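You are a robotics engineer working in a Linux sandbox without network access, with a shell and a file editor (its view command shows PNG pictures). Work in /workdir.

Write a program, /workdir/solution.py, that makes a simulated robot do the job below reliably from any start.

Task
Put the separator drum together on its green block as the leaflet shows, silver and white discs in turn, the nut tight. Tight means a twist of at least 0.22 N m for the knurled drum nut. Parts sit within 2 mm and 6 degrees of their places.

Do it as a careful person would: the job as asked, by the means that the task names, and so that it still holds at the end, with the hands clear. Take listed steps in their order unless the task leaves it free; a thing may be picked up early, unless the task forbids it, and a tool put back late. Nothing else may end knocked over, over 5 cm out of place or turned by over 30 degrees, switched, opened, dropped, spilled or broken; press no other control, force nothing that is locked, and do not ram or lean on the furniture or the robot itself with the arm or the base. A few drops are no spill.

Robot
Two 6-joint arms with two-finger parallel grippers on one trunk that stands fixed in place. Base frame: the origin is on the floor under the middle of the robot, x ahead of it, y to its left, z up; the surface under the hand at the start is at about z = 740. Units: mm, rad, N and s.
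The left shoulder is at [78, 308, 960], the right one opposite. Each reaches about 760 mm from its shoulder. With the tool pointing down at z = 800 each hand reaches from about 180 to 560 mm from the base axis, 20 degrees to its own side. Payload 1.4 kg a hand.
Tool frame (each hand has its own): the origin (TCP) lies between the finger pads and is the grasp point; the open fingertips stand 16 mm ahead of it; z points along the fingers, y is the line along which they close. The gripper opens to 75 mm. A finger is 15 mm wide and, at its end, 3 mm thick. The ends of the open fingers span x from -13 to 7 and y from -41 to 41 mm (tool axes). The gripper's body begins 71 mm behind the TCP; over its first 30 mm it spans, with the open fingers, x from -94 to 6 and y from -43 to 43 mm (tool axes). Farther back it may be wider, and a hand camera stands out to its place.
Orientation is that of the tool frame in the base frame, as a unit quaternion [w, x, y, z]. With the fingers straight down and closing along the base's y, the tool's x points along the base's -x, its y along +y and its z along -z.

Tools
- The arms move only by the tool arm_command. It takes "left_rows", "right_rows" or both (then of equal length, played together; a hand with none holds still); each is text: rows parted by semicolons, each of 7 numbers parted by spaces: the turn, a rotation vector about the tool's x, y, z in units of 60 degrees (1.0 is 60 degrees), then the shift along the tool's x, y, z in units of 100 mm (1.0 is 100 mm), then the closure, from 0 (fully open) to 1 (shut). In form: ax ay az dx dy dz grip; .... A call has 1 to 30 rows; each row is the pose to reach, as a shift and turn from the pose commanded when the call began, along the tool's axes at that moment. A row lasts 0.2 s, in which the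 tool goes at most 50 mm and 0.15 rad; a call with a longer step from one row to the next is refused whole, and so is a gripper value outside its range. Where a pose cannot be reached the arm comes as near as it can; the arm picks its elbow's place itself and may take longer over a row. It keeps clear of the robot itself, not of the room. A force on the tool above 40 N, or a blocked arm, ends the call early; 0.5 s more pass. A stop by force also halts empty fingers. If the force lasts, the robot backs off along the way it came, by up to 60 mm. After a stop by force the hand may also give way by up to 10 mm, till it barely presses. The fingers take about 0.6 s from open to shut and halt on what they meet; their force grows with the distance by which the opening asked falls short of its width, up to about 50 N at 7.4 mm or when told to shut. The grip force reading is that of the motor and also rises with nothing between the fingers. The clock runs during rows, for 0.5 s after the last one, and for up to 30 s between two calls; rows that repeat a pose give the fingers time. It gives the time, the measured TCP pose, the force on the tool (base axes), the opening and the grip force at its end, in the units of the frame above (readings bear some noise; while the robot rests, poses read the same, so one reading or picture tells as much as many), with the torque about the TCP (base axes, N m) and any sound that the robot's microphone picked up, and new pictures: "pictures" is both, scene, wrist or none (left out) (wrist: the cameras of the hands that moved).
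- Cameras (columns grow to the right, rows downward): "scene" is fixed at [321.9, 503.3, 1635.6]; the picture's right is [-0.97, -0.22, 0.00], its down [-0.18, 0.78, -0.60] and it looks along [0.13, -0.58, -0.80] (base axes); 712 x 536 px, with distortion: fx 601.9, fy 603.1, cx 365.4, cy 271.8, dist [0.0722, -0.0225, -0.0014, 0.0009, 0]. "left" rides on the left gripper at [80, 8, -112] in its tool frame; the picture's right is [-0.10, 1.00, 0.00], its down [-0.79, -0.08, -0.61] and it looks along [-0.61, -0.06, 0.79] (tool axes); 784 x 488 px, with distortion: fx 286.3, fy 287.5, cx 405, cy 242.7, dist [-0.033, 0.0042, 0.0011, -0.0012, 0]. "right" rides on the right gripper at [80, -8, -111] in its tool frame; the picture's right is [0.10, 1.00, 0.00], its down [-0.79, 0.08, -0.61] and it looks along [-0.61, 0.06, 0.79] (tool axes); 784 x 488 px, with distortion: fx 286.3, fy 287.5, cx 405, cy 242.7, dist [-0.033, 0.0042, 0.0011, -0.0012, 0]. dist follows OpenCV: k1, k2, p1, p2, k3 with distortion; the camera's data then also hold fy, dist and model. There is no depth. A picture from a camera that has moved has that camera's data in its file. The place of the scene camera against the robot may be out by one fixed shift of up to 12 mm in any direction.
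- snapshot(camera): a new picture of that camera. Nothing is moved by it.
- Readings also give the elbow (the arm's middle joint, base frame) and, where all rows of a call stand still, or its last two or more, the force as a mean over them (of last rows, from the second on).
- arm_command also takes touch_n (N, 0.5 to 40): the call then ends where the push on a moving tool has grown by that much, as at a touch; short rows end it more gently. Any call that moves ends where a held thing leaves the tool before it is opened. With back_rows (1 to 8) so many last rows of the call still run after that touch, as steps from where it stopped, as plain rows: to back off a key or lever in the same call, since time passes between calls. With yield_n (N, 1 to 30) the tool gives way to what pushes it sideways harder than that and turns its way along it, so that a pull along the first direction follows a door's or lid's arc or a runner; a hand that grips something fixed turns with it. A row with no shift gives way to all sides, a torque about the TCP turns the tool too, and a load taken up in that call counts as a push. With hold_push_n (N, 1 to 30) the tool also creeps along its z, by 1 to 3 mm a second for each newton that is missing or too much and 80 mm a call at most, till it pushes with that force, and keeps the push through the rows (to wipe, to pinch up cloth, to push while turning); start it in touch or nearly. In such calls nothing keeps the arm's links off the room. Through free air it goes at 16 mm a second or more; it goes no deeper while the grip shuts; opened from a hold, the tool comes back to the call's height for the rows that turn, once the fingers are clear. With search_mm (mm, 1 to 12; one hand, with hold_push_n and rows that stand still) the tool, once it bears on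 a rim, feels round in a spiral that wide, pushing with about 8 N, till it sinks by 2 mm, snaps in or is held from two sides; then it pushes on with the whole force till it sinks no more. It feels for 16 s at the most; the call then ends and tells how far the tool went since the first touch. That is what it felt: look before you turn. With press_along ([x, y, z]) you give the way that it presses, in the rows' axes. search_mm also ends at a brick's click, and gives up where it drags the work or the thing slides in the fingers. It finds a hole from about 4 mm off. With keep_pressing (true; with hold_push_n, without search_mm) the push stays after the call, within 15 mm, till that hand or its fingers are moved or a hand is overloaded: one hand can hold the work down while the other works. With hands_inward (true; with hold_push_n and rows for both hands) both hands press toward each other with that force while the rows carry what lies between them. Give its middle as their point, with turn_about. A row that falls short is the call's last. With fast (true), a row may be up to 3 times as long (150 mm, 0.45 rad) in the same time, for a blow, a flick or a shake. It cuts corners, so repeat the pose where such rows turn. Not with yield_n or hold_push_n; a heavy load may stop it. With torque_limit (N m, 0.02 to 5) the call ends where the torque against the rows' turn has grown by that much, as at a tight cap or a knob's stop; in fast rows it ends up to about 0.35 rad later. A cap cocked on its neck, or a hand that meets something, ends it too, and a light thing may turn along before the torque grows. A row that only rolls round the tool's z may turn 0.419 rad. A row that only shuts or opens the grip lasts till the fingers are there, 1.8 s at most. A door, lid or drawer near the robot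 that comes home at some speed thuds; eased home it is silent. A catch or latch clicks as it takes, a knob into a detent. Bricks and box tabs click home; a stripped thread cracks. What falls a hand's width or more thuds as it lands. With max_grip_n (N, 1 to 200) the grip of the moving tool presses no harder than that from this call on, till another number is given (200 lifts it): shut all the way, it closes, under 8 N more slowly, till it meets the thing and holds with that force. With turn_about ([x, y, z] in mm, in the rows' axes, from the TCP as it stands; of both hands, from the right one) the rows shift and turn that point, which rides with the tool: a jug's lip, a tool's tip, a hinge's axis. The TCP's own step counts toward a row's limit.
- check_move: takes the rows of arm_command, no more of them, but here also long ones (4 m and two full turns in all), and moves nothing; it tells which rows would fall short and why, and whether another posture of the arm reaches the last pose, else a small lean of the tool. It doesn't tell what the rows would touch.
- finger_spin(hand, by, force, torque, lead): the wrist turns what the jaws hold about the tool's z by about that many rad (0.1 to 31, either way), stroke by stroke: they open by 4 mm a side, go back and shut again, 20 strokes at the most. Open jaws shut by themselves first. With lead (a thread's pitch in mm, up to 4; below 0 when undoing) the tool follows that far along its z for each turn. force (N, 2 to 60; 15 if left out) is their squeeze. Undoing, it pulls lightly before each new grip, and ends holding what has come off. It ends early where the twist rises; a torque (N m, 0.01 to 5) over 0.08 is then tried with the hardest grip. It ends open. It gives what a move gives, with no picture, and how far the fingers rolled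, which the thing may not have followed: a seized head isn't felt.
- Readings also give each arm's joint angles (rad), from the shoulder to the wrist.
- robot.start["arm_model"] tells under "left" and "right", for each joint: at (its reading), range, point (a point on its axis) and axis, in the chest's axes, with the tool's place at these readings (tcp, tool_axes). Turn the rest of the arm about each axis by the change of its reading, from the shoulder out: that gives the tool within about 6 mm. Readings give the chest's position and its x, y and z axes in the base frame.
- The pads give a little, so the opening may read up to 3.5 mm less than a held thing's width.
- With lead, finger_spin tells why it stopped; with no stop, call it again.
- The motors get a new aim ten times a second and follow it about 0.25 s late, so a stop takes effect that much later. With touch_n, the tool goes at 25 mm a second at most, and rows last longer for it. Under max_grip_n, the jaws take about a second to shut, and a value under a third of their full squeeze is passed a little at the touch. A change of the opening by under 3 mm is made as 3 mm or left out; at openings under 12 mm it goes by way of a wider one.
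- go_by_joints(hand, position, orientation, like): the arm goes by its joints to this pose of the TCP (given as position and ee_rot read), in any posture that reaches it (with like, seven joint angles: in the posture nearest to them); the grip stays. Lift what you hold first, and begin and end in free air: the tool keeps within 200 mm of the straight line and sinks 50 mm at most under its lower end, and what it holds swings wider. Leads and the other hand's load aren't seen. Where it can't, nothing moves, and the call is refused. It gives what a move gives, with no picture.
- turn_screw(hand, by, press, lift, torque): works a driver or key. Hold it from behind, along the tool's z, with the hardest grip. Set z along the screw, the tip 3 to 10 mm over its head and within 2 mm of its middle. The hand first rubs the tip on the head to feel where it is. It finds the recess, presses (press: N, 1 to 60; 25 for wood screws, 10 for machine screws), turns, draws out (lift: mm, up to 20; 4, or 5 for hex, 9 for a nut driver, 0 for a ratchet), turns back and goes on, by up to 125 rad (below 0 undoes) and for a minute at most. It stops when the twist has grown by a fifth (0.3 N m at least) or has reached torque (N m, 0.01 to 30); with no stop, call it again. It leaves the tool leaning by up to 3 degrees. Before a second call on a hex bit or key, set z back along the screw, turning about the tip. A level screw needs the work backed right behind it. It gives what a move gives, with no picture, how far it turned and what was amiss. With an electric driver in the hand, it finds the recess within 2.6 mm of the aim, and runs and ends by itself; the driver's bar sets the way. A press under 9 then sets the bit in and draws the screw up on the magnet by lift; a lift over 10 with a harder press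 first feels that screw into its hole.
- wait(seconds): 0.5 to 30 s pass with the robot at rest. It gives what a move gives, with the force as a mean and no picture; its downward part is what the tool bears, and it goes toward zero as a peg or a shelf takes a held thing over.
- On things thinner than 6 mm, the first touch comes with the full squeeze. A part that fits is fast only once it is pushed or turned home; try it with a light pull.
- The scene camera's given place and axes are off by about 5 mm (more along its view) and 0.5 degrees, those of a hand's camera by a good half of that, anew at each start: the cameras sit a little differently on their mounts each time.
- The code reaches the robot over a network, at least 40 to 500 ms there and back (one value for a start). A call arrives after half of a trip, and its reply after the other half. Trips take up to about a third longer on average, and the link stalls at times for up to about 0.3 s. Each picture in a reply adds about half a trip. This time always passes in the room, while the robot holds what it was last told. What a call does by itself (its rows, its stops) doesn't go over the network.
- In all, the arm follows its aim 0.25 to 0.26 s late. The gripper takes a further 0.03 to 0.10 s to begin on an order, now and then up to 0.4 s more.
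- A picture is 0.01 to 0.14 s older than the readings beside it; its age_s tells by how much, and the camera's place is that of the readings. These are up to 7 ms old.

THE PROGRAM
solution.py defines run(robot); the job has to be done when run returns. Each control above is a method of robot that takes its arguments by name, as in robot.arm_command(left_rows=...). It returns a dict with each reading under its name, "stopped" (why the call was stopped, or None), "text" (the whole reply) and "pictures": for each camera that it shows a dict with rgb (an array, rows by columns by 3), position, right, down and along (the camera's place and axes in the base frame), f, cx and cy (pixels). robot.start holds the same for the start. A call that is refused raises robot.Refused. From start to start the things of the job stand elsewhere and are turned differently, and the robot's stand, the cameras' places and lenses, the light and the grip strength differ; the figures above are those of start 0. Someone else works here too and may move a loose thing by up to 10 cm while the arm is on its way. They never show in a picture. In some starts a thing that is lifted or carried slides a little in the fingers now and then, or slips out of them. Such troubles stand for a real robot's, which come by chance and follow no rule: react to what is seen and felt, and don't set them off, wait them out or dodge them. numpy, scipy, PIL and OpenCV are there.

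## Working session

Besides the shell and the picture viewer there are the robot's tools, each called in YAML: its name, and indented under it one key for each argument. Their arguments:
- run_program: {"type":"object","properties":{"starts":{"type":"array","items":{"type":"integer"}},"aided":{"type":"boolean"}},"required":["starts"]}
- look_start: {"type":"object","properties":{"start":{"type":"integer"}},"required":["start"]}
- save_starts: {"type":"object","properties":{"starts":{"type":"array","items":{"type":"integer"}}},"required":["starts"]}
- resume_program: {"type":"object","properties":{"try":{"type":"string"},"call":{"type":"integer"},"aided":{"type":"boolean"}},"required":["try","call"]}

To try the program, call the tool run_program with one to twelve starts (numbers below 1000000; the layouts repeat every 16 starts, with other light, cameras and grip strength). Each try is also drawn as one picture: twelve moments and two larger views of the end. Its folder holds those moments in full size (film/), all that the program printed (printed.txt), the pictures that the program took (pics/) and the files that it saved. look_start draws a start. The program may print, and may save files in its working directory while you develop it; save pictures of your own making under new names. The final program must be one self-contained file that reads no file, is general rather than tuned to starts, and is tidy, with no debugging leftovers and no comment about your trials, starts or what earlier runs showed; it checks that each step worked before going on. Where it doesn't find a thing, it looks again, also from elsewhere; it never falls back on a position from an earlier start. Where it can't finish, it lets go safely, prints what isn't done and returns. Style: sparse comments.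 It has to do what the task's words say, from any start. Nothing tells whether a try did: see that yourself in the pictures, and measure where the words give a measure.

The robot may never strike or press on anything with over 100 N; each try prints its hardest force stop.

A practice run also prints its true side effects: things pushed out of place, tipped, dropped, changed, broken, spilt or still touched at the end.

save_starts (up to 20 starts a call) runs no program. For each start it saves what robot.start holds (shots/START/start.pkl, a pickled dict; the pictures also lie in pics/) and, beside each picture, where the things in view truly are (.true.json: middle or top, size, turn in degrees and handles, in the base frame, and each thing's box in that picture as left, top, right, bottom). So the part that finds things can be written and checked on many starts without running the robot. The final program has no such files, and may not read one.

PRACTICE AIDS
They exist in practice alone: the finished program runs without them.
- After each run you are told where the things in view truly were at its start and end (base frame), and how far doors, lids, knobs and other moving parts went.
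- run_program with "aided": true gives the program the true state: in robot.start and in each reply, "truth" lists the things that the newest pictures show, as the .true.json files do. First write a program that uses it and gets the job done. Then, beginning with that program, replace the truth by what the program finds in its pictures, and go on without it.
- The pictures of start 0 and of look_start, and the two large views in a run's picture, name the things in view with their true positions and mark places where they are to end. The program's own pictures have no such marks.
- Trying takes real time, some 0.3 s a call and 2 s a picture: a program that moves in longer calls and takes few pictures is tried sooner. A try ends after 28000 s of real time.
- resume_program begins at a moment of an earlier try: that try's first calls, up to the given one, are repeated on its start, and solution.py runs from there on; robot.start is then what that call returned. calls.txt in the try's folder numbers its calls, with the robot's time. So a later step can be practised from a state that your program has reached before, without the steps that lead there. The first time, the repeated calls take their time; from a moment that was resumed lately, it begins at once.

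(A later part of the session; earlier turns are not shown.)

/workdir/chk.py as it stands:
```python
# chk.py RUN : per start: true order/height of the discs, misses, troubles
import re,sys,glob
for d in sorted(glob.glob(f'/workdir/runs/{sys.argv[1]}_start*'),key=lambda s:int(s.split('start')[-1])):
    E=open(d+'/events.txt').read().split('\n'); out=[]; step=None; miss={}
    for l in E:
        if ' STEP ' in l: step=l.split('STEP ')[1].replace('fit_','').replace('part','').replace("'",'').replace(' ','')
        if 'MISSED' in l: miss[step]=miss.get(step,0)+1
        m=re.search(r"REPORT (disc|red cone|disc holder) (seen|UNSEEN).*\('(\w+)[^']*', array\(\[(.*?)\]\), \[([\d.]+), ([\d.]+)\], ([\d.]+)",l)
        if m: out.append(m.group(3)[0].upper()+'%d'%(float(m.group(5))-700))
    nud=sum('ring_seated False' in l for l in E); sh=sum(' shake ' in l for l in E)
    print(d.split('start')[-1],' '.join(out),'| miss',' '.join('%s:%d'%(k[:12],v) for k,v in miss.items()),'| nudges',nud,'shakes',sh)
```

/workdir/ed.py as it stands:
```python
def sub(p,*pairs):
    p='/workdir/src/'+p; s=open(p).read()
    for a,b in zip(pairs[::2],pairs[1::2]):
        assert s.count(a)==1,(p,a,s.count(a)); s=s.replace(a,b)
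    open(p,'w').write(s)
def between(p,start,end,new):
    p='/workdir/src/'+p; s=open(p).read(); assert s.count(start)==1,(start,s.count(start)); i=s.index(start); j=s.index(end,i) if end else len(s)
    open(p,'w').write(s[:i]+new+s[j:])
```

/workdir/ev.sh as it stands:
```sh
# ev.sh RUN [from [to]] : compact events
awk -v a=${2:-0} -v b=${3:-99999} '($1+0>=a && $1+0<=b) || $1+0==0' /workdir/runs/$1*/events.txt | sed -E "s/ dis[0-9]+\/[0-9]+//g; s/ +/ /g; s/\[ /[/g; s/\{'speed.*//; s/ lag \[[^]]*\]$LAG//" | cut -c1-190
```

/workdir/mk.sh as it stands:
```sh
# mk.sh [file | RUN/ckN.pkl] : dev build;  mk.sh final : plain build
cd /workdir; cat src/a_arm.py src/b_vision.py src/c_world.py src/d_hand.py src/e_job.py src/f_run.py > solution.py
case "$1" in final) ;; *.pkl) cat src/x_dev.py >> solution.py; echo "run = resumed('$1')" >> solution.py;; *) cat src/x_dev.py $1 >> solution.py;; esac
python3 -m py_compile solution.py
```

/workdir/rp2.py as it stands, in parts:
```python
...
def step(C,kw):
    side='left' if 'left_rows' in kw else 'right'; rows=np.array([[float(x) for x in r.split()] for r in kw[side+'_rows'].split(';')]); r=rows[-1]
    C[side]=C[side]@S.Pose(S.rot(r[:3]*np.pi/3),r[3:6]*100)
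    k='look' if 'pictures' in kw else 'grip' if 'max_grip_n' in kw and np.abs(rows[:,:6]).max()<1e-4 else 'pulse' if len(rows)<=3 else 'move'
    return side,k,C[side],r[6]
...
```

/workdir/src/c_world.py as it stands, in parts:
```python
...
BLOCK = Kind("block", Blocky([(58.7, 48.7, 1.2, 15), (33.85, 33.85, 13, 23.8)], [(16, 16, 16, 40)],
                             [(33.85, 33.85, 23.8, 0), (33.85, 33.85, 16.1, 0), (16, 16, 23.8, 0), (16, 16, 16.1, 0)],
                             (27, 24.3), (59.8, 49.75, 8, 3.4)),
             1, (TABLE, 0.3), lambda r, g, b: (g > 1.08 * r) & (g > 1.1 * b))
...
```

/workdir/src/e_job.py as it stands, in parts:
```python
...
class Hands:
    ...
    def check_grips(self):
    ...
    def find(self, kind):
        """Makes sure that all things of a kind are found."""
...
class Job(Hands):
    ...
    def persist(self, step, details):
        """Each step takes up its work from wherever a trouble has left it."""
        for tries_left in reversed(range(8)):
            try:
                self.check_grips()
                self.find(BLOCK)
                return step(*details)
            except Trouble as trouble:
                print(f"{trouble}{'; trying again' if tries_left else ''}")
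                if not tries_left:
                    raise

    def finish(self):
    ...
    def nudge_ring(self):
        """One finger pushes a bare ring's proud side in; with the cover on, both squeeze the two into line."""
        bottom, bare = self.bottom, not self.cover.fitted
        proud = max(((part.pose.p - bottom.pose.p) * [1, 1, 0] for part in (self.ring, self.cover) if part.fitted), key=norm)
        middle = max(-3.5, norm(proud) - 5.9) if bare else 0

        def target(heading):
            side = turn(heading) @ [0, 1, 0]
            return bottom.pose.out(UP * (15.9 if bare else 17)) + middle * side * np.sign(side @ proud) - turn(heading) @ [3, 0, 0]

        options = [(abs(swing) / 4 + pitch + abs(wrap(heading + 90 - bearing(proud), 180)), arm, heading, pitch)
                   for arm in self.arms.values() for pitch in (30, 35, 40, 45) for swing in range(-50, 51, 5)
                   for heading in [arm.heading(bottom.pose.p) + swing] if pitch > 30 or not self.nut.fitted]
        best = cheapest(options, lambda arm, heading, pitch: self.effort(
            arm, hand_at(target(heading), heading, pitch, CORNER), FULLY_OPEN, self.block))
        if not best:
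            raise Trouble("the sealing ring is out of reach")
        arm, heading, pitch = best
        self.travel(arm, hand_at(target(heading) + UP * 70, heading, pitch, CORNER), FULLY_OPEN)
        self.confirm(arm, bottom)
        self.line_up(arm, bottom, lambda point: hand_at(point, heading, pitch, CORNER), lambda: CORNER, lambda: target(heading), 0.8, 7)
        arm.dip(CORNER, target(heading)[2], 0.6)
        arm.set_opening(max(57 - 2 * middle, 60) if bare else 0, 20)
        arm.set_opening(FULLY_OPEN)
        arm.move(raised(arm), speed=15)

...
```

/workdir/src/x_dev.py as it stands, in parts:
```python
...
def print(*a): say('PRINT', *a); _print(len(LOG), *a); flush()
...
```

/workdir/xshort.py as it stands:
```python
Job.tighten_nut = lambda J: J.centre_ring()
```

```bash
cd /workdir && python3 - <<'E'
from ed import *
sub('e_job.py','if bare else 0, 20)','if bare else 0, 35)',
'''        for tries_left in reversed(range(8)):
            try:
                self.check_grips()
                self.find(BLOCK)
                return step(*details)
            except Trouble as trouble:
                print(f"{trouble}{'; trying again' if tries_left else ''}")
                if not tries_left:
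                    raise
''','''        troubles = []
        while True:
            try:
                self.check_grips()
                self.find(BLOCK)
                return step(*details)
            except Trouble as trouble:
                print(trouble)
                troubles.append(str(trouble))
                if troubles.count(troubles[-1]) == 4 or len(troubles) == 12:
                    raise
''')
E
sh mk.sh xshort.py
```

```text
(no output)
```

run_program:
  starts: [71,72,73,74,75,76,77,78,79,80,81,82]
  aided: true

```text
start 71: the program ran to its end; ended at 803 s after 405 calls; force stops 0; side effects: none; picture: runs/039_start71/film.png
truly, at the start (base frame, mm): green drum block middle [456.0, -82.0, 752.0], turned -92.0 degrees; drum bottom middle [537.0, -234.0, 794.0], turned 12.0 degrees; rubber sealing ring middle [443.0, -360.0, 761.0], turned 0.0 degrees; disc holder middle [537.0, -360.0, 775.0], turned 0.0 degrees; silver disc middle [385.0, 157.0, 768.0], turned 7.0 degrees; white disc middle [395.0, 78.0, 768.0], turned 7.0 degrees; silver disc middle [448.0, 246.0, 768.0], turned 7.0 degrees; white disc middle [531.0, 177.0, 768.0], turned 7.0 degrees; silver disc middle [542.0, 97.0, 768.0], turned 7.0 degrees; white disc middle [468.0, 88.0, 768.0], turned 7.0 degrees; silver disc middle [374.0, 237.0, 768.0], turned 7.0 degrees; red dividing cone middle [458.0, 167.0, 773.0], turned 7.0 degrees; drum cover middle [439.0, -238.0, 779.0], turned 0.0 degrees; knurled drum nut middle [497.0, -298.0, 756.0], turned 0.0 degrees; noodle machine crank middle [574.0, 644.0, 927.0], turned to 0.0 degrees (shut 0.0, open 360.0); peg board middle [458.0, 167.0, 760.0], turned 7.0 degrees
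truly, at the end (base frame, mm): green drum block middle [456.0, -82.0, 752.0], turned -92.0 degrees; drum bottom middle [457.0, -82.0, 800.0], turned -1.0 degrees; rubber sealing ring middle [456.0, -82.0, 772.0], turned 44.0 degrees; drum cover middle [457.0, -82.0, 803.0], turned 19.0 degrees; knurled drum nut middle [457.0, -82.0, 849.0], turned 29.0 degrees; white drying board middle [485.0, -300.0, 749.0], turned 0.0 degrees; peg board middle [458.0, 167.0, 760.0], turned 7.0 degrees; noodle machine crank middle [574.0, 644.0, 927.0], turned to 0.0 degrees (shut 0.0, open 360.0); noodle tray middle [560.0, 700.0, 852.0], turned 0.0 degrees
truly, parts that move: noodle machine crank turns from 0 (shut) to 360 (open) degrees: 0 at the start, 0 to 0 on the way, 0 at the end
33 the block is not where it was
405 The drum is together and its nut is tight.

start 72: the program ran to its end; ended at 864 s after 427 calls; force stops 0; side effects: none; picture: runs/039_start72/film.png
truly, at the start (base frame, mm): green drum block middle [516.0, -34.0, 752.0], turned -36.0 degrees; drum bottom middle [537.0, -184.0, 794.0], turned 12.0 degrees; rubber sealing ring middle [443.0, -310.0, 761.0], turned 0.0 degrees; disc holder middle [537.0, -310.0, 775.0], turned 0.0 degrees; silver disc middle [363.0, 209.0, 768.0], turned 3.0 degrees; white disc middle [367.0, 129.0, 768.0], turned 3.0 degrees; silver disc middle [433.0, 293.0, 768.0], turned 3.0 degrees; white disc middle [511.0, 217.0, 768.0], turned 3.0 degrees; silver disc middle [515.0, 137.0, 768.0], turned 3.0 degrees; white disc middle [441.0, 133.0, 768.0], turned 3.0 degrees; silver disc middle [359.0, 289.0, 768.0], turned 3.0 degrees; red dividing cone middle [437.0, 213.0, 773.0], turned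 3.0 degrees; drum cover middle [419.0, -214.0, 779.0], turned 75.0 degrees; knurled drum nut middle [497.0, -248.0, 756.0], turned 0.0 degrees; peg board middle [437.0, 213.0, 760.0], turned 3.0 degrees; noodle machine crank middle [574.0, 694.0, 927.0], turned to 0.0 degrees (shut 0.0, open 360.0)
truly, at the end (base frame, mm): green drum block middle [516.0, -34.0, 752.0], turned -36.0 degrees; drum bottom middle [516.0, -35.0, 800.0], turned 54.0 degrees; rubber sealing ring middle [517.0, -35.0, 772.0], turned 41.0 degrees; drum cover middle [517.0, -34.0, 804.0], turned 92.0 degrees; knurled drum nut middle [516.0, -35.0, 849.0], turned 23.0 degrees; peg board middle [437.0, 213.0, 760.0], turned 3.0 degrees; white drying board middle [485.0, -250.0, 749.0], turned 0.0 degrees; noodle machine crank middle [574.0, 694.0, 927.0], turned to 0.0 degrees (shut 0.0, open 360.0)
truly, parts that move: noodle machine crank turns from 0 (shut) to 360 (open) degrees: 0 at the start, 0 to 0 on the way, 0 at the end
427 The drum is together and its nut is tight.

start 73: the program ran to its end; ended at 1030 s after 506 calls; force stops 0; side effects: none; picture: runs/039_start73/film.png
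truly, at the start (base frame, mm): green drum block middle [464.0, -71.0, 752.0], turned -89.0 degrees; drum bottom middle [515.0, -204.0, 794.0], turned 105.0 degrees; rubber sealing ring middle [443.0, -360.0, 761.0], turned 0.0 degrees; disc holder middle [537.0, -360.0, 775.0], turned 0.0 degrees; silver disc middle [381.0, 156.0, 768.0], turned -2.0 degrees; white disc middle [378.0, 76.0, 768.0], turned -2.0 degrees; silver disc middle [458.0, 233.0, 768.0], turned -2.0 degrees; white disc middle [529.0, 151.0, 768.0], turned -2.0 degrees; silver disc middle [526.0, 71.0, 768.0], turned -2.0 degrees; white disc middle [452.0, 74.0, 768.0], turned -2.0 degrees; silver disc middle [384.0, 236.0, 768.0], turned -2.0 degrees; red dividing cone middle [455.0, 154.0, 773.0], turned -2.0 degrees; drum cover middle [402.0, -238.0, 779.0], turned -140.0 degrees; knurled drum nut middle [497.0, -298.0, 756.0], turned 0.0 degrees; white drying board middle [485.0, -300.0, 749.0], turned 0.0 degrees; noodle machine crank middle [574.0, 644.0, 927.0], turned to 0.0 degrees (shut 0.0, open 360.0)
truly, at the end (base frame, mm): green drum block middle [464.0, -71.0, 752.0], turned -89.0 degrees; drum bottom middle [464.0, -72.0, 800.0], turned 93.0 degrees; rubber sealing ring middle [464.0, -71.0, 772.0], turned 42.0 degrees; drum cover middle [464.0, -71.0, 803.0], turned -118.0 degrees; knurled drum nut middle [464.0, -72.0, 849.0], turned 30.0 degrees; white drying board middle [485.0, -300.0, 749.0], turned 0.0 degrees; peg board middle [455.0, 154.0, 760.0], turned -2.0 degrees; noodle machine crank middle [574.0, 644.0, 927.0], turned to 0.0 degrees (shut 0.0, open 360.0); noodle tray middle [560.0, 700.0, 852.0], turned 0.0 degrees
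truly, parts that move: noodle machine crank turns from 0 (shut) to 360 (open) degrees: 0 at the start, 0 to 0 on the way, 0 at the end
44 the block is not where it was
506 The drum is together and its nut is tight.

start 74: the program ran to its end; ended at 862 s after 454 calls; force stops 0; side effects: none; picture: runs/039_start74/film.png
truly, at the start (base frame, mm): green drum block middle [502.0, 73.0, 752.0], turned -86.0 degrees; drum bottom middle [529.0, -55.0, 794.0], turned -120.0 degrees; rubber sealing ring middle [443.0, -210.0, 761.0], turned 0.0 degrees; disc holder middle [537.0, -210.0, 775.0], turned 0.0 degrees; silver disc middle [408.0, 298.0, 768.0], turned -9.0 degrees; white disc middle [396.0, 219.0, 768.0], turned -9.0 degrees; silver disc middle [493.0, 366.0, 768.0], turned -9.0 degrees; white disc middle [554.0, 276.0, 768.0], turned -9.0 degrees; silver disc middle [542.0, 197.0, 768.0], turned -9.0 degrees; white disc middle [469.0, 208.0, 768.0], turned -9.0 degrees; silver disc middle [420.0, 377.0, 768.0], turned -9.0 degrees; red dividing cone middle [481.0, 287.0, 773.0], turned -9.0 degrees; drum cover middle [445.0, -304.0, 774.0], turned 71.0 degrees; knurled drum nut middle [497.0, -148.0, 756.0], turned 0.0 degrees; peg board middle [481.0, 287.0, 760.0], turned -9.0 degrees; white drying board middle [485.0, -150.0, 749.0], turned 0.0 degrees
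truly, at the end (base frame, mm): green drum block middle [502.0, 73.0, 752.0], turned -86.0 degrees; drum bottom middle [503.0, 73.0, 800.0], turned -86.0 degrees; rubber sealing ring middle [502.0, 73.0, 772.0], turned 35.0 degrees; drum cover middle [503.0, 73.0, 803.0], turned 117.0 degrees; knurled drum nut middle [503.0, 73.0, 849.0], turned 21.0 degrees; peg board middle [481.0, 287.0, 760.0], turned -9.0 degrees; white drying board middle [485.0, -150.0, 749.0], turned 0.0 degrees
454 The drum is together and its nut is tight.

start 75: the program ran to its end; ended at 919 s after 463 calls; force stops 0; side effects: none; picture: runs/039_start75/film.png
truly, at the start (base frame, mm): green drum block middle [511.0, -120.0, 752.0], turned 149.0 degrees; drum bottom middle [544.0, -256.0, 794.0], turned -65.0 degrees; rubber sealing ring middle [443.0, -410.0, 761.0], turned 0.0 degrees; disc holder middle [537.0, -410.0, 775.0], turned 0.0 degrees; silver disc middle [400.0, 135.0, 768.0], turned -8.0 degrees; white disc middle [389.0, 56.0, 768.0], turned -8.0 degrees; silver disc middle [484.0, 204.0, 768.0], turned -8.0 degrees; white disc middle [547.0, 115.0, 768.0], turned -8.0 degrees; silver disc middle [536.0, 36.0, 768.0], turned -8.0 degrees; white disc middle [462.0, 46.0, 768.0], turned -8.0 degrees; silver disc middle [411.0, 215.0, 768.0], turned -8.0 degrees; red dividing cone middle [473.0, 125.0, 773.0], turned -8.0 degrees; drum cover middle [358.0, -296.0, 774.0], turned 7.0 degrees; knurled drum nut middle [529.0, -342.0, 756.0], turned 148.0 degrees; white drying board middle [485.0, -350.0, 749.0], turned 0.0 degrees; noodle machine crank middle [574.0, 594.0, 927.0], turned to 0.0 degrees (shut 0.0, open 360.0)
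truly, at the end (base frame, mm): green drum block middle [511.0, -120.0, 752.0], turned 149.0 degrees; drum bottom middle [512.0, -120.0, 800.0], turned -30.0 degrees; rubber sealing ring middle [512.0, -120.0, 772.0], turned 50.0 degrees; drum cover middle [511.0, -120.0, 803.0], turned 29.0 degrees; knurled drum nut middle [512.0, -120.0, 849.0], turned 177.0 degrees; white drying board middle [485.0, -350.0, 749.0], turned 0.0 degrees; peg board middle [474.0, 125.0, 760.0], turned -8.0 degrees
truly, parts that move: noodle machine crank turns from 0 (shut) to 360 (open) degrees: 0 at the start, 0 to 0 on the way, 0 at the end
463 The drum is together and its nut is tight.

start 76: the program ran to its end; ended at 809 s after 436 calls; force stops 0; side effects: none; picture: runs/039_start76/film.png
truly, at the start (base frame, mm): green drum block middle [512.0, -9.0, 752.0], turned -93.0 degrees; drum bottom middle [535.0, -170.0, 794.0], turned 14.0 degrees; rubber sealing ring middle [446.0, -300.0, 761.0], turned 2.0 degrees; disc holder middle [540.0, -296.0, 775.0], turned 2.0 degrees; silver disc middle [367.0, 244.0, 768.0], turned -18.0 degrees; white disc middle [343.0, 168.0, 768.0], turned -18.0 degrees; silver disc middle [462.0, 297.0, 768.0], turned -18.0 degrees; white disc middle [508.0, 198.0, 768.0], turned -18.0 degrees; silver disc middle [483.0, 122.0, 768.0], turned -18.0 degrees; white disc middle [413.0, 145.0, 768.0], turned -18.0 degrees; silver disc middle [392.0, 320.0, 768.0], turned -18.0 degrees; red dividing cone middle [438.0, 221.0, 773.0], turned -18.0 degrees; drum cover middle [420.0, -199.0, 779.0], turned -7.0 degrees; knurled drum nut middle [498.0, -236.0, 756.0], turned 2.0 degrees; white drying board middle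 [486.0, -238.0, 749.0], turned 2.0 degrees; peg board middle [438.0, 221.0, 760.0], turned -18.0 degrees
truly, at the end (base frame, mm): green drum block middle [512.0, -9.0, 752.0], turned -93.0 degrees; drum bottom middle [512.0, -9.0, 800.0], turned -1.0 degrees; rubber sealing ring middle [512.0, -10.0, 772.0], turned 43.0 degrees; drum cover middle [513.0, -9.0, 803.0], turned 10.0 degrees; knurled drum nut middle [512.0, -9.0, 849.0], turned 26.0 degrees; peg board middle [438.0, 221.0, 760.0], turned -18.0 degrees; white drying board middle [486.0, -238.0, 749.0], turned 2.0 degrees; noodle machine crank middle [574.0, 694.0, 927.0], turned to 0.0 degrees (shut 0.0, open 360.0); noodle tray middle [560.0, 750.0, 852.0], turned 0.0 degrees
truly, parts that move: noodle machine crank turns from 0 (shut) to 360 (open) degrees: 0 at the start, 0 to 0 on the way, 0 at the end
303 the disc is not where it was
436 The drum is together and its nut is tight.

start 77: the program ran to its end; ended at 826 s after 428 calls; force stops 0; side effects: none; picture: runs/039_start77/film.png
truly, at the start (base frame, mm): green drum block middle [433.0, -105.0, 752.0], turned -180.0 degrees; drum bottom middle [570.0, -289.0, 794.0], turned -87.0 degrees; rubber sealing ring middle [443.0, -360.0, 761.0], turned 0.0 degrees; disc holder middle [537.0, -360.0, 775.0], turned 0.0 degrees; silver disc middle [372.0, 189.0, 768.0], turned -17.0 degrees; white disc middle [349.0, 112.0, 768.0], turned -17.0 degrees; silver disc middle [465.0, 244.0, 768.0], turned -17.0 degrees; white disc middle [514.0, 147.0, 768.0], turned -17.0 degrees; silver disc middle [491.0, 70.0, 768.0], turned -17.0 degrees; white disc middle [420.0, 91.0, 768.0], turned -17.0 degrees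; silver disc middle [394.0, 265.0, 768.0], turned -17.0 degrees; red dividing cone middle [443.0, 168.0, 773.0], turned -17.0 degrees; drum cover middle [559.0, -121.0, 769.0], turned 29.0 degrees; knurled drum nut middle [428.0, -249.0, 756.0], turned -7.0 degrees; white drying board middle [485.0, -300.0, 749.0], turned 0.0 degrees; noodle machine crank middle [574.0, 644.0, 927.0], turned to 0.0 degrees (shut 0.0, open 360.0)
truly, at the end (base frame, mm): green drum block middle [433.0, -105.0, 752.0], turned -180.0 degrees; drum bottom middle [433.0, -106.0, 800.0], turned -90.0 degrees; rubber sealing ring middle [433.0, -106.0, 772.0], turned 41.0 degrees; drum cover middle [434.0, -106.0, 804.0], turned 37.0 degrees; knurled drum nut middle [433.0, -106.0, 849.0], turned 12.0 degrees; white drying board middle [485.0, -300.0, 749.0], turned 0.0 degrees; peg board middle [443.0, 168.0, 760.0], turned -17.0 degrees; noodle machine crank middle [574.0, 644.0, 927.0], turned to 0.0 degrees (shut 0.0, open 360.0)
truly, parts that move: noodle machine crank turns from 0 (shut) to 360 (open) degrees: 0 at the start, 0 to 0 on the way, 0 at the end
428 The drum is together and its nut is tight.

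start 78: the program ran to its end; ended at 1003 s after 486 calls; force stops 0; side effects: none; picture: runs/039_start78/film.png
truly, at the start (base frame, mm): green drum block middle [473.0, -72.0, 752.0], turned -9.0 degrees; drum bottom middle [596.0, -142.0, 784.0], turned -179.0 degrees; rubber sealing ring middle [493.0, -360.0, 761.0], turned 0.0 degrees; disc holder middle [587.0, -360.0, 775.0], turned 0.0 degrees; silver disc middle [419.0, 148.0, 768.0], turned 17.0 degrees; white disc middle [441.0, 72.0, 768.0], turned 17.0 degrees; silver disc middle [467.0, 246.0, 768.0], turned 17.0 degrees; white disc middle [560.0, 190.0, 768.0], turned 17.0 degrees; silver disc middle [583.0, 114.0, 768.0], turned 17.0 degrees; white disc middle [512.0, 93.0, 768.0], turned 17.0 degrees; silver disc middle [396.0, 225.0, 768.0], turned 17.0 degrees; red dividing cone middle [490.0, 169.0, 773.0], turned 17.0 degrees; drum cover middle [416.0, -275.0, 775.0], turned 62.0 degrees; knurled drum nut middle [517.0, -279.0, 756.0], turned -122.0 degrees; white drying board middle [535.0, -300.0, 749.0], turned 0.0 degrees; noodle machine crank middle [624.0, 644.0, 927.0], turned to 0.0 degrees (shut 0.0, open 360.0)
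truly, at the end (base frame, mm): green drum block middle [473.0, -72.0, 752.0], turned -9.0 degrees; drum bottom middle [473.0, -72.0, 800.0], turned 170.0 degrees; rubber sealing ring middle [473.0, -72.0, 772.0], turned 41.0 degrees; drum cover middle [474.0, -73.0, 804.0], turned 87.0 degrees; knurled drum nut middle [473.0, -72.0, 849.0], turned -96.0 degrees; white drying board middle [535.0, -300.0, 749.0], turned 0.0 degrees; peg board middle [490.0, 169.0, 760.0], turned 17.0 degrees; noodle machine crank middle [624.0, 644.0, 927.0], turned to 0.0 degrees (shut 0.0, open 360.0)
truly, parts that move: noodle machine crank turns from 0 (shut) to 360 (open) degrees: 0 at the start, 0 to 0 on the way, 0 at the end
486 The drum is together and its nut is tight.

start 79: the program ran to its end; ended at 886 s after 467 calls; force stops 0; side effects: none; picture: runs/039_start79/film.png
truly, at the start (base frame, mm): green drum block middle [507.0, -32.0, 752.0], turned 173.0 degrees; drum bottom middle [537.0, -184.0, 794.0], turned 12.0 degrees; rubber sealing ring middle [443.0, -310.0, 761.0], turned 0.0 degrees; disc holder middle [537.0, -310.0, 775.0], turned 0.0 degrees; silver disc middle [420.0, 176.0, 768.0], turned -4.0 degrees; white disc middle [414.0, 96.0, 768.0], turned -4.0 degrees; silver disc middle [500.0, 250.0, 768.0], turned -4.0 degrees; white disc middle [568.0, 164.0, 768.0], turned -4.0 degrees; silver disc middle [562.0, 85.0, 768.0], turned -4.0 degrees; white disc middle [488.0, 90.0, 768.0], turned -4.0 degrees; silver disc middle [426.0, 255.0, 768.0], turned -4.0 degrees; red dividing cone middle [494.0, 170.0, 773.0], turned -4.0 degrees; drum cover middle [388.0, -189.0, 779.0], turned -93.0 degrees; knurled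 drum nut middle [497.0, -248.0, 756.0], turned 0.0 degrees; white drying board middle [485.0, -250.0, 749.0], turned 0.0 degrees; peg board middle [494.0, 170.0, 760.0], turned -4.0 degrees
truly, at the end (base frame, mm): green drum block middle [507.0, -32.0, 752.0], turned 173.0 degrees; drum bottom middle [507.0, -32.0, 800.0], turned -5.0 degrees; rubber sealing ring middle [508.0, -33.0, 772.0], turned 42.0 degrees; drum cover middle [507.0, -32.0, 803.0], turned -81.0 degrees; knurled drum nut middle [507.0, -32.0, 849.0], turned 23.0 degrees; white drying board middle [485.0, -250.0, 749.0], turned 0.0 degrees; peg board middle [494.0, 170.0, 760.0], turned -4.0 degrees; noodle machine crank middle [574.0, 694.0, 927.0], turned to 0.0 degrees (shut 0.0, open 360.0)
truly, parts that move: noodle machine crank turns from 0 (shut) to 360 (open) degrees: 0 at the start, 0 to 0 on the way, 0 at the end
467 The drum is together and its nut is tight.

start 80: the program ran to its end; ended at 829 s after 410 calls; force stops 0; side effects: none; picture: runs/039_start80/film.png
truly, at the start (base frame, mm): green drum block middle [454.0, -79.0, 752.0], turned -158.0 degrees; drum bottom middle [556.0, -270.0, 794.0], turned -19.0 degrees; rubber sealing ring middle [431.0, -356.0, 761.0], turned 1.0 degrees; disc holder middle [525.0, -354.0, 775.0], turned 1.0 degrees; silver disc middle [377.0, 134.0, 768.0], turned 2.0 degrees; white disc middle [380.0, 54.0, 768.0], turned 2.0 degrees; silver disc middle [449.0, 216.0, 768.0], turned 2.0 degrees; white disc middle [525.0, 139.0, 768.0], turned 2.0 degrees; silver disc middle [528.0, 59.0, 768.0], turned 2.0 degrees; white disc middle [454.0, 57.0, 768.0], turned 2.0 degrees; silver disc middle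 [375.0, 214.0, 768.0], turned 2.0 degrees; red dividing cone middle [451.0, 136.0, 773.0], turned 2.0 degrees; drum cover middle [391.0, -261.0, 779.0], turned -64.0 degrees; knurled drum nut middle [484.0, -293.0, 756.0], turned 1.0 degrees; white drying board middle [472.0, -295.0, 749.0], turned 1.0 degrees; noodle machine crank middle [574.0, 644.0, 927.0], turned to 0.0 degrees (shut 0.0, open 360.0)
truly, at the end (base frame, mm): green drum block middle [454.0, -79.0, 752.0], turned -158.0 degrees; drum bottom middle [454.0, -78.0, 800.0], turned 22.0 degrees; rubber sealing ring middle [454.0, -78.0, 772.0], turned 44.0 degrees; drum cover middle [454.0, -78.0, 803.0], turned -41.0 degrees; knurled drum nut middle [454.0, -78.0, 849.0], turned 30.0 degrees; white drying board middle [472.0, -295.0, 749.0], turned 1.0 degrees; peg board middle [452.0, 136.0, 760.0], turned 2.0 degrees
truly, parts that move: noodle machine crank turns from 0 (shut) to 360 (open) degrees: 0 at the start, 0 to 0 on the way, 0 at the end
410 The drum is together and its nut is tight.

start 81: the program ran to its end; ended at 1025 s after 462 calls; force stops 0; side effects: none; picture: runs/039_start81/film.png
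truly, at the start (base frame, mm): green drum block middle [436.0, -62.0, 752.0], turned -2.0 degrees; drum bottom middle [520.0, -205.0, 794.0], turned -49.0 degrees; rubber sealing ring middle [443.0, -360.0, 761.0], turned 0.0 degrees; disc holder middle [537.0, -360.0, 775.0], turned 0.0 degrees; silver disc middle [375.0, 131.0, 768.0], turned 11.0 degrees; white disc middle [390.0, 52.0, 768.0], turned 11.0 degrees; silver disc middle [432.0, 223.0, 768.0], turned 11.0 degrees; white disc middle [520.0, 159.0, 768.0], turned 11.0 degrees; silver disc middle [535.0, 80.0, 768.0], turned 11.0 degrees; white disc middle [462.0, 66.0, 768.0], turned 11.0 degrees; silver disc middle [359.0, 209.0, 768.0], turned 11.0 degrees; red dividing cone middle [447.0, 145.0, 773.0], turned 11.0 degrees; drum cover middle [387.0, -265.0, 779.0], turned 118.0 degrees; knurled drum nut middle [513.0, -283.0, 756.0], turned 76.0 degrees; white drying board middle [485.0, -300.0, 749.0], turned 0.0 degrees; noodle machine crank middle [574.0, 644.0, 927.0], turned to 0.0 degrees (shut 0.0, open 360.0)
truly, at the end (base frame, mm): green drum block middle [436.0, -62.0, 752.0], turned -2.0 degrees; drum bottom middle [436.0, -61.0, 800.0], turned -1.0 degrees; rubber sealing ring middle [436.0, -61.0, 772.0], turned 53.0 degrees; drum cover middle [436.0, -61.0, 803.0], turned 144.0 degrees; knurled drum nut middle [436.0, -61.0, 849.0], turned 106.0 degrees; white drying board middle [485.0, -300.0, 749.0], turned 0.0 degrees; peg board middle [447.0, 145.0, 760.0], turned 11.0 degrees; noodle machine crank middle [574.0, 644.0, 927.0], turned to 0.0 degrees (shut 0.0, open 360.0)
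truly, parts that move: noodle machine crank turns from 0 (shut) to 360 (open) degrees: 0 at the start, 0 to 0 on the way, 0 at the end
462 The drum is together and its nut is tight.

start 82: the program ran to its end; ended at 980 s after 507 calls; force stops 0; side effects: none; picture: runs/039_start82/film.png
truly, at the start (base frame, mm): green drum block middle [445.0, 75.0, 752.0], turned -101.0 degrees; drum bottom middle [535.0, -56.0, 794.0], turned -30.0 degrees; rubber sealing ring middle [443.0, -210.0, 761.0], turned 0.0 degrees; disc holder middle [537.0, -210.0, 775.0], turned 0.0 degrees; silver disc middle [401.0, 306.0, 768.0], turned 18.0 degrees; white disc middle [426.0, 230.0, 768.0], turned 18.0 degrees; silver disc middle [447.0, 405.0, 768.0], turned 18.0 degrees; white disc middle [542.0, 352.0, 768.0], turned 18.0 degrees; silver disc middle [567.0, 276.0, 768.0], turned 18.0 degrees; white disc middle [496.0, 253.0, 768.0], turned 18.0 degrees; silver disc middle [376.0, 382.0, 768.0], turned 18.0 degrees; red dividing cone middle [472.0, 329.0, 773.0], turned 18.0 degrees; drum cover middle [439.0, -88.0, 779.0], turned 0.0 degrees; knurled drum nut middle [497.0, -148.0, 756.0], turned 0.0 degrees; peg board middle [472.0, 329.0, 760.0], turned 18.0 degrees; white drying board middle [485.0, -150.0, 749.0], turned 0.0 degrees
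truly, at the end (base frame, mm): green drum block middle [445.0, 75.0, 752.0], turned -101.0 degrees; drum bottom middle [445.0, 75.0, 800.0], turned -12.0 degrees; rubber sealing ring middle [445.0, 75.0, 772.0], turned 39.0 degrees; drum cover middle [445.0, 76.0, 803.0], turned 7.0 degrees; knurled drum nut middle [445.0, 75.0, 849.0], turned 25.0 degrees; peg board middle [472.0, 329.0, 760.0], turned 18.0 degrees; white drying board middle [485.0, -150.0, 749.0], turned 0.0 degrees
507 The drum is together and its nut is tight.
```

```bash
cd /workdir; python3 chk.py 039; python3 t32.py 039 | head -7; for s in 71:25:36 73:36:48; do echo $s; sh ev.sh 039_start$(echo $s | tr : ' ') | grep -E "look|found|PRINT|held|ASTRAY"; done; grep -h "PLAN disc " runs/039*/events.txt | grep -v holder | awk '{print $(NF-4), $(NF-2), $(NF-1)}' | sort -n | awk '{printf "%s(%s)%s ", $1,$2,substr($3,1,1)}' | cut -c1-1200
```

```text
71 D73 S76 W80 S84 W88 S92 W96 S99 R104 | miss  | nudges 1 shakes 3
72 D73 S76 W80 S84 W88 S92 S92 S100 R103 | miss [disc,2]:1 | nudges 0 shakes 6
73 D73 S76 W80 S84 W88 W88 S92 S100 R103 | miss bottom[]:2 | nudges 1 shakes 6
74 D73 S76 W80 S84 W88 S92 W96 S100 R103 | miss  | nudges 1 shakes 4
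75 D73 S76 W80 S84 W88 S92 W96 S100 R103 | miss  | nudges 2 shakes 8
76 D73 S76 W80 S84 W88 S92 W96 S100 R103 | miss  | nudges 0 shakes 4
77 D73 S76 W80 S84 W88 S92 W96 S100 R103 | miss  | nudges 0 shakes 1
78 D73 S76 W80 S84 W88 S92 W96 S100 R104 | miss bottom[]:3 | nudges 1 shakes 6
79 D73 S76 W80 S84 W88 S92 W96 W96 R104 | miss bottom[]:3 | nudges 0 shakes 5
80 D73 S76 W80 S84 W88 S92 W96 S99 R103 | miss [disc,5]:1 [disc,6]:1 | nudges 1 shakes 5
81 D73 S76 W80 S84 W88 S92 W96 S100 R103 | miss  | nudges 2 shakes 6
82 D73 S76 W80 S84 W88 S92 W96 S100 R104 | miss bottom[]:2 [disc,5]:1 | nudges 1 shakes 8
0 12 dip ok 12 missed 0 err [-0.4  0.3  0.9] [0.4 0.6 0.5] score 60 hol 12 bot 10
1 12 dip ok 12 missed 0 err [-0.2 -0.2  0.5] [0.4 0.5 0.4] score 58 hol 7 bot 11
2 12 dip ok 11 missed 1 err [-0.6  0.6  1. ] [0.6 0.4 0.4] score 60 hol 9 bot 6
3 12 dip ok 12 missed 0 err [-0.4  0.2  0.7] [0.6 0.7 0.4] score 59 hol 2 bot 9
4 12 dip ok 12 missed 0 err [-0.4  0.7  0.8] [0.4 0.5 0.2] score 59 hol 1 bot 7
5 12 dip ok 10 missed 2 err [-0.5  0.9  0.9] [0.5 0.5 0.5] score 60 hol 1 bot 7
6 12 dip ok 11 missed 1 err [-0.4  0.6  0.9] [0.5 0.5 0.4] score 59 hol 0 bot 6
71:25:36
 26 look l jump [-0.4 -0.1 -0.5] blo55/1 bot57/0
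 26 held drum bottom seen57 local [19.2 0. 49.1] at [465.4 -83.9 824.7] tilt 0.2 open 12.0 true tilt 0 err [0.5 -0.2 0.3]
 28 look l jump [-0.3 -0. -0.5] blo54/1 bot58/0
 28 held drum bottom seen58 local [19.3 -0. 49. ] at [466.3 -85.6 824.9] tilt 0.5 open 12.0 true tilt 1 err [0.2 -0.2 0.4]
 30 look l jump [-0.3 0. -0.3] blo54/0 bot59/1
 30 held drum bottom seen59 local [19.3 -0. 49. ] at [465. -86.4 822.4] tilt 0.5 open 12.0 true tilt 1 err [0.6 -0.6 -0.1]
 33 look r jump [-0.1 0.4 -0.5] hol68/0 cov55/1 bot62/2 UNSEEN:block UNSEEN:block
 33 held drum bottom seen62 local [19.3 -0. 48.7] at [464.6 -84.5 791.4] tilt 0.4 open 12.0 true tilt 0 err [-0.6 0.4 1. ]
 33 PRINT the block is not where it was
 36 look l jump [-0. 0.5 -1.6] bot53/5
 36 held drum bottom seen53 local [19.4 -0. 48.5] at [298.6 -385.2 895.2] tilt 19.8 open 12.0 true tilt 20 err [5.6 -3.7 0.9]
 36 found block anywhere [465. -85.2 740. ] tilt 0 0.61 (array([9.1, -3.2, -0.1]), 0)
73:36:48
 40 look r jump [0.1 -0.3 0.2] blo26/0 hol68/0 nut63/0 cov50/2 bot63/0
 40 held drum bottom seen63 local [18.8 0.3 48. ] at [452.9 -67. 768.2] tilt 0.2 open 11.9 true tilt 0 err [-0.8 0.5 0.8]
 44 look r jump [-0.3 0.8 0.1] hol68/1 nut63/0 cov51/1 bot63/0 UNSEEN:block UNSEEN:block
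 44 held drum bottom seen63 local [18.9 0.3 48. ] at [453. -65.4 768.2] tilt 0.1 open 11.9 true tilt 0 err [-0.8 0.9 0.8]
 44 PRINT the block is not where it was
 47 look l jump [1. -0.8 -2.2] cov55/1 bot55/2
 47 held drum bottom seen55 local [18.9 0.3 47.8] at [298.3 -386.9 896.3] tilt 19.7 open 11.9 true tilt 19 err [-9.7 1.9 2. ]
 47 found block anywhere [451.9 -66.9 740. ] tilt 0 0.60 (array([-12.1, 4.1, -0.1]), 0)
-1.99(9.81)w -1.98(4.66)w -1.97(5.26)w -1.97(6.09)w -1.96(5.66)w -1.95(1.49)w -1.95(2.67)w -1.94(1.97)w -1.93(1.82)w -1.91(1.64)w -1.91(2.16)w -1.90(1.12)w -1.90(1.77)w -1.89(5.47)w -1.87(3.47)w -1.83(1.28)w -1.83(5.00)w -1.79(6.97)w -1.75(5.76)w -1.66(0.08)w -1.65(2.68)w -1.63(0.11)w -1.63(3.30)w -1.60(7.41)w -1.59(2.41)w -1.53(0.43)w -1.49(1.87)w -1.48(0.04)w -1.41(1.40)w -1.37(0.03)w -1.14(0.04)w -1.02(0.04)w -0.91(0.26)w -0.24(0.25)w 0.00(0.00)s 0.00(0.00)w 0.00(0.00)w 0.12(0.11)s 0.49(0.01)w 1.11(7.45)s 1.29(0.16)s 1.29(0.75)s 1.45(4.71)s 1.48(0.42)s 1.50(2.02)s 1.53(0.04)s 1.53(1.47)s 1.53(4.04)s 1.62(0.26)s 1.62(2.26)s 1.65(0.41)s 1.68(1.68)s 1.71(0.24)s 1.71(1.73)s 1.73(0.31)s 1.74(2.83)s 1.75(1.50)s 1.77(0.08)s 1.78(2.14)s 1.81(2.35)s 1.82(2.37)s 1.84(1.42)s 1.85(0.12)s 1.85(1.14)s 1.86(0.14)s 1.86(0.17)s 1.86(1.28)s 1.87(0.15)s 1.88(1.56)s 1.89(0.22)s 1.89(0.24)s 1.89(2.58)s 1.91(1.47)s 1.91(5.18)s 1.93(2.05)s 1.94(0.33)s 1.94(1.47)s 1.95(0.37)s 1.95(0.76)s 1.95(1.27)s 1.95(2.12)s 1.95(8.04)s 1.96(0.45)s 1.96(3.54)s 1.97(2.61)s 
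```

```bash
cd /workdir && wc -l src/*.py && cat mk.sh
```

```text
   137 src/a_arm.py
   289 src/b_vision.py
   324 src/c_world.py
   232 src/d_hand.py
   653 src/e_job.py
    11 src/f_run.py
    72 src/old_a_arm.py
   174 src/old_b_vision.py
    56 src/t_arm.py
   122 src/x_dev.py
  2070 total
# mk.sh [file | RUN/ckN.pkl] : dev build;  mk.sh final : plain build
cd /workdir; cat src/a_arm.py src/b_vision.py src/c_world.py src/d_hand.py src/e_job.py src/f_run.py > solution.py
case "$1" in final) ;; *.pkl) cat src/x_dev.py >> solution.py; echo "run = resumed('$1')" >> solution.py;; *) cat src/x_dev.py $1 >> solution.py;; esac
python3 -m py_compile solution.py
```

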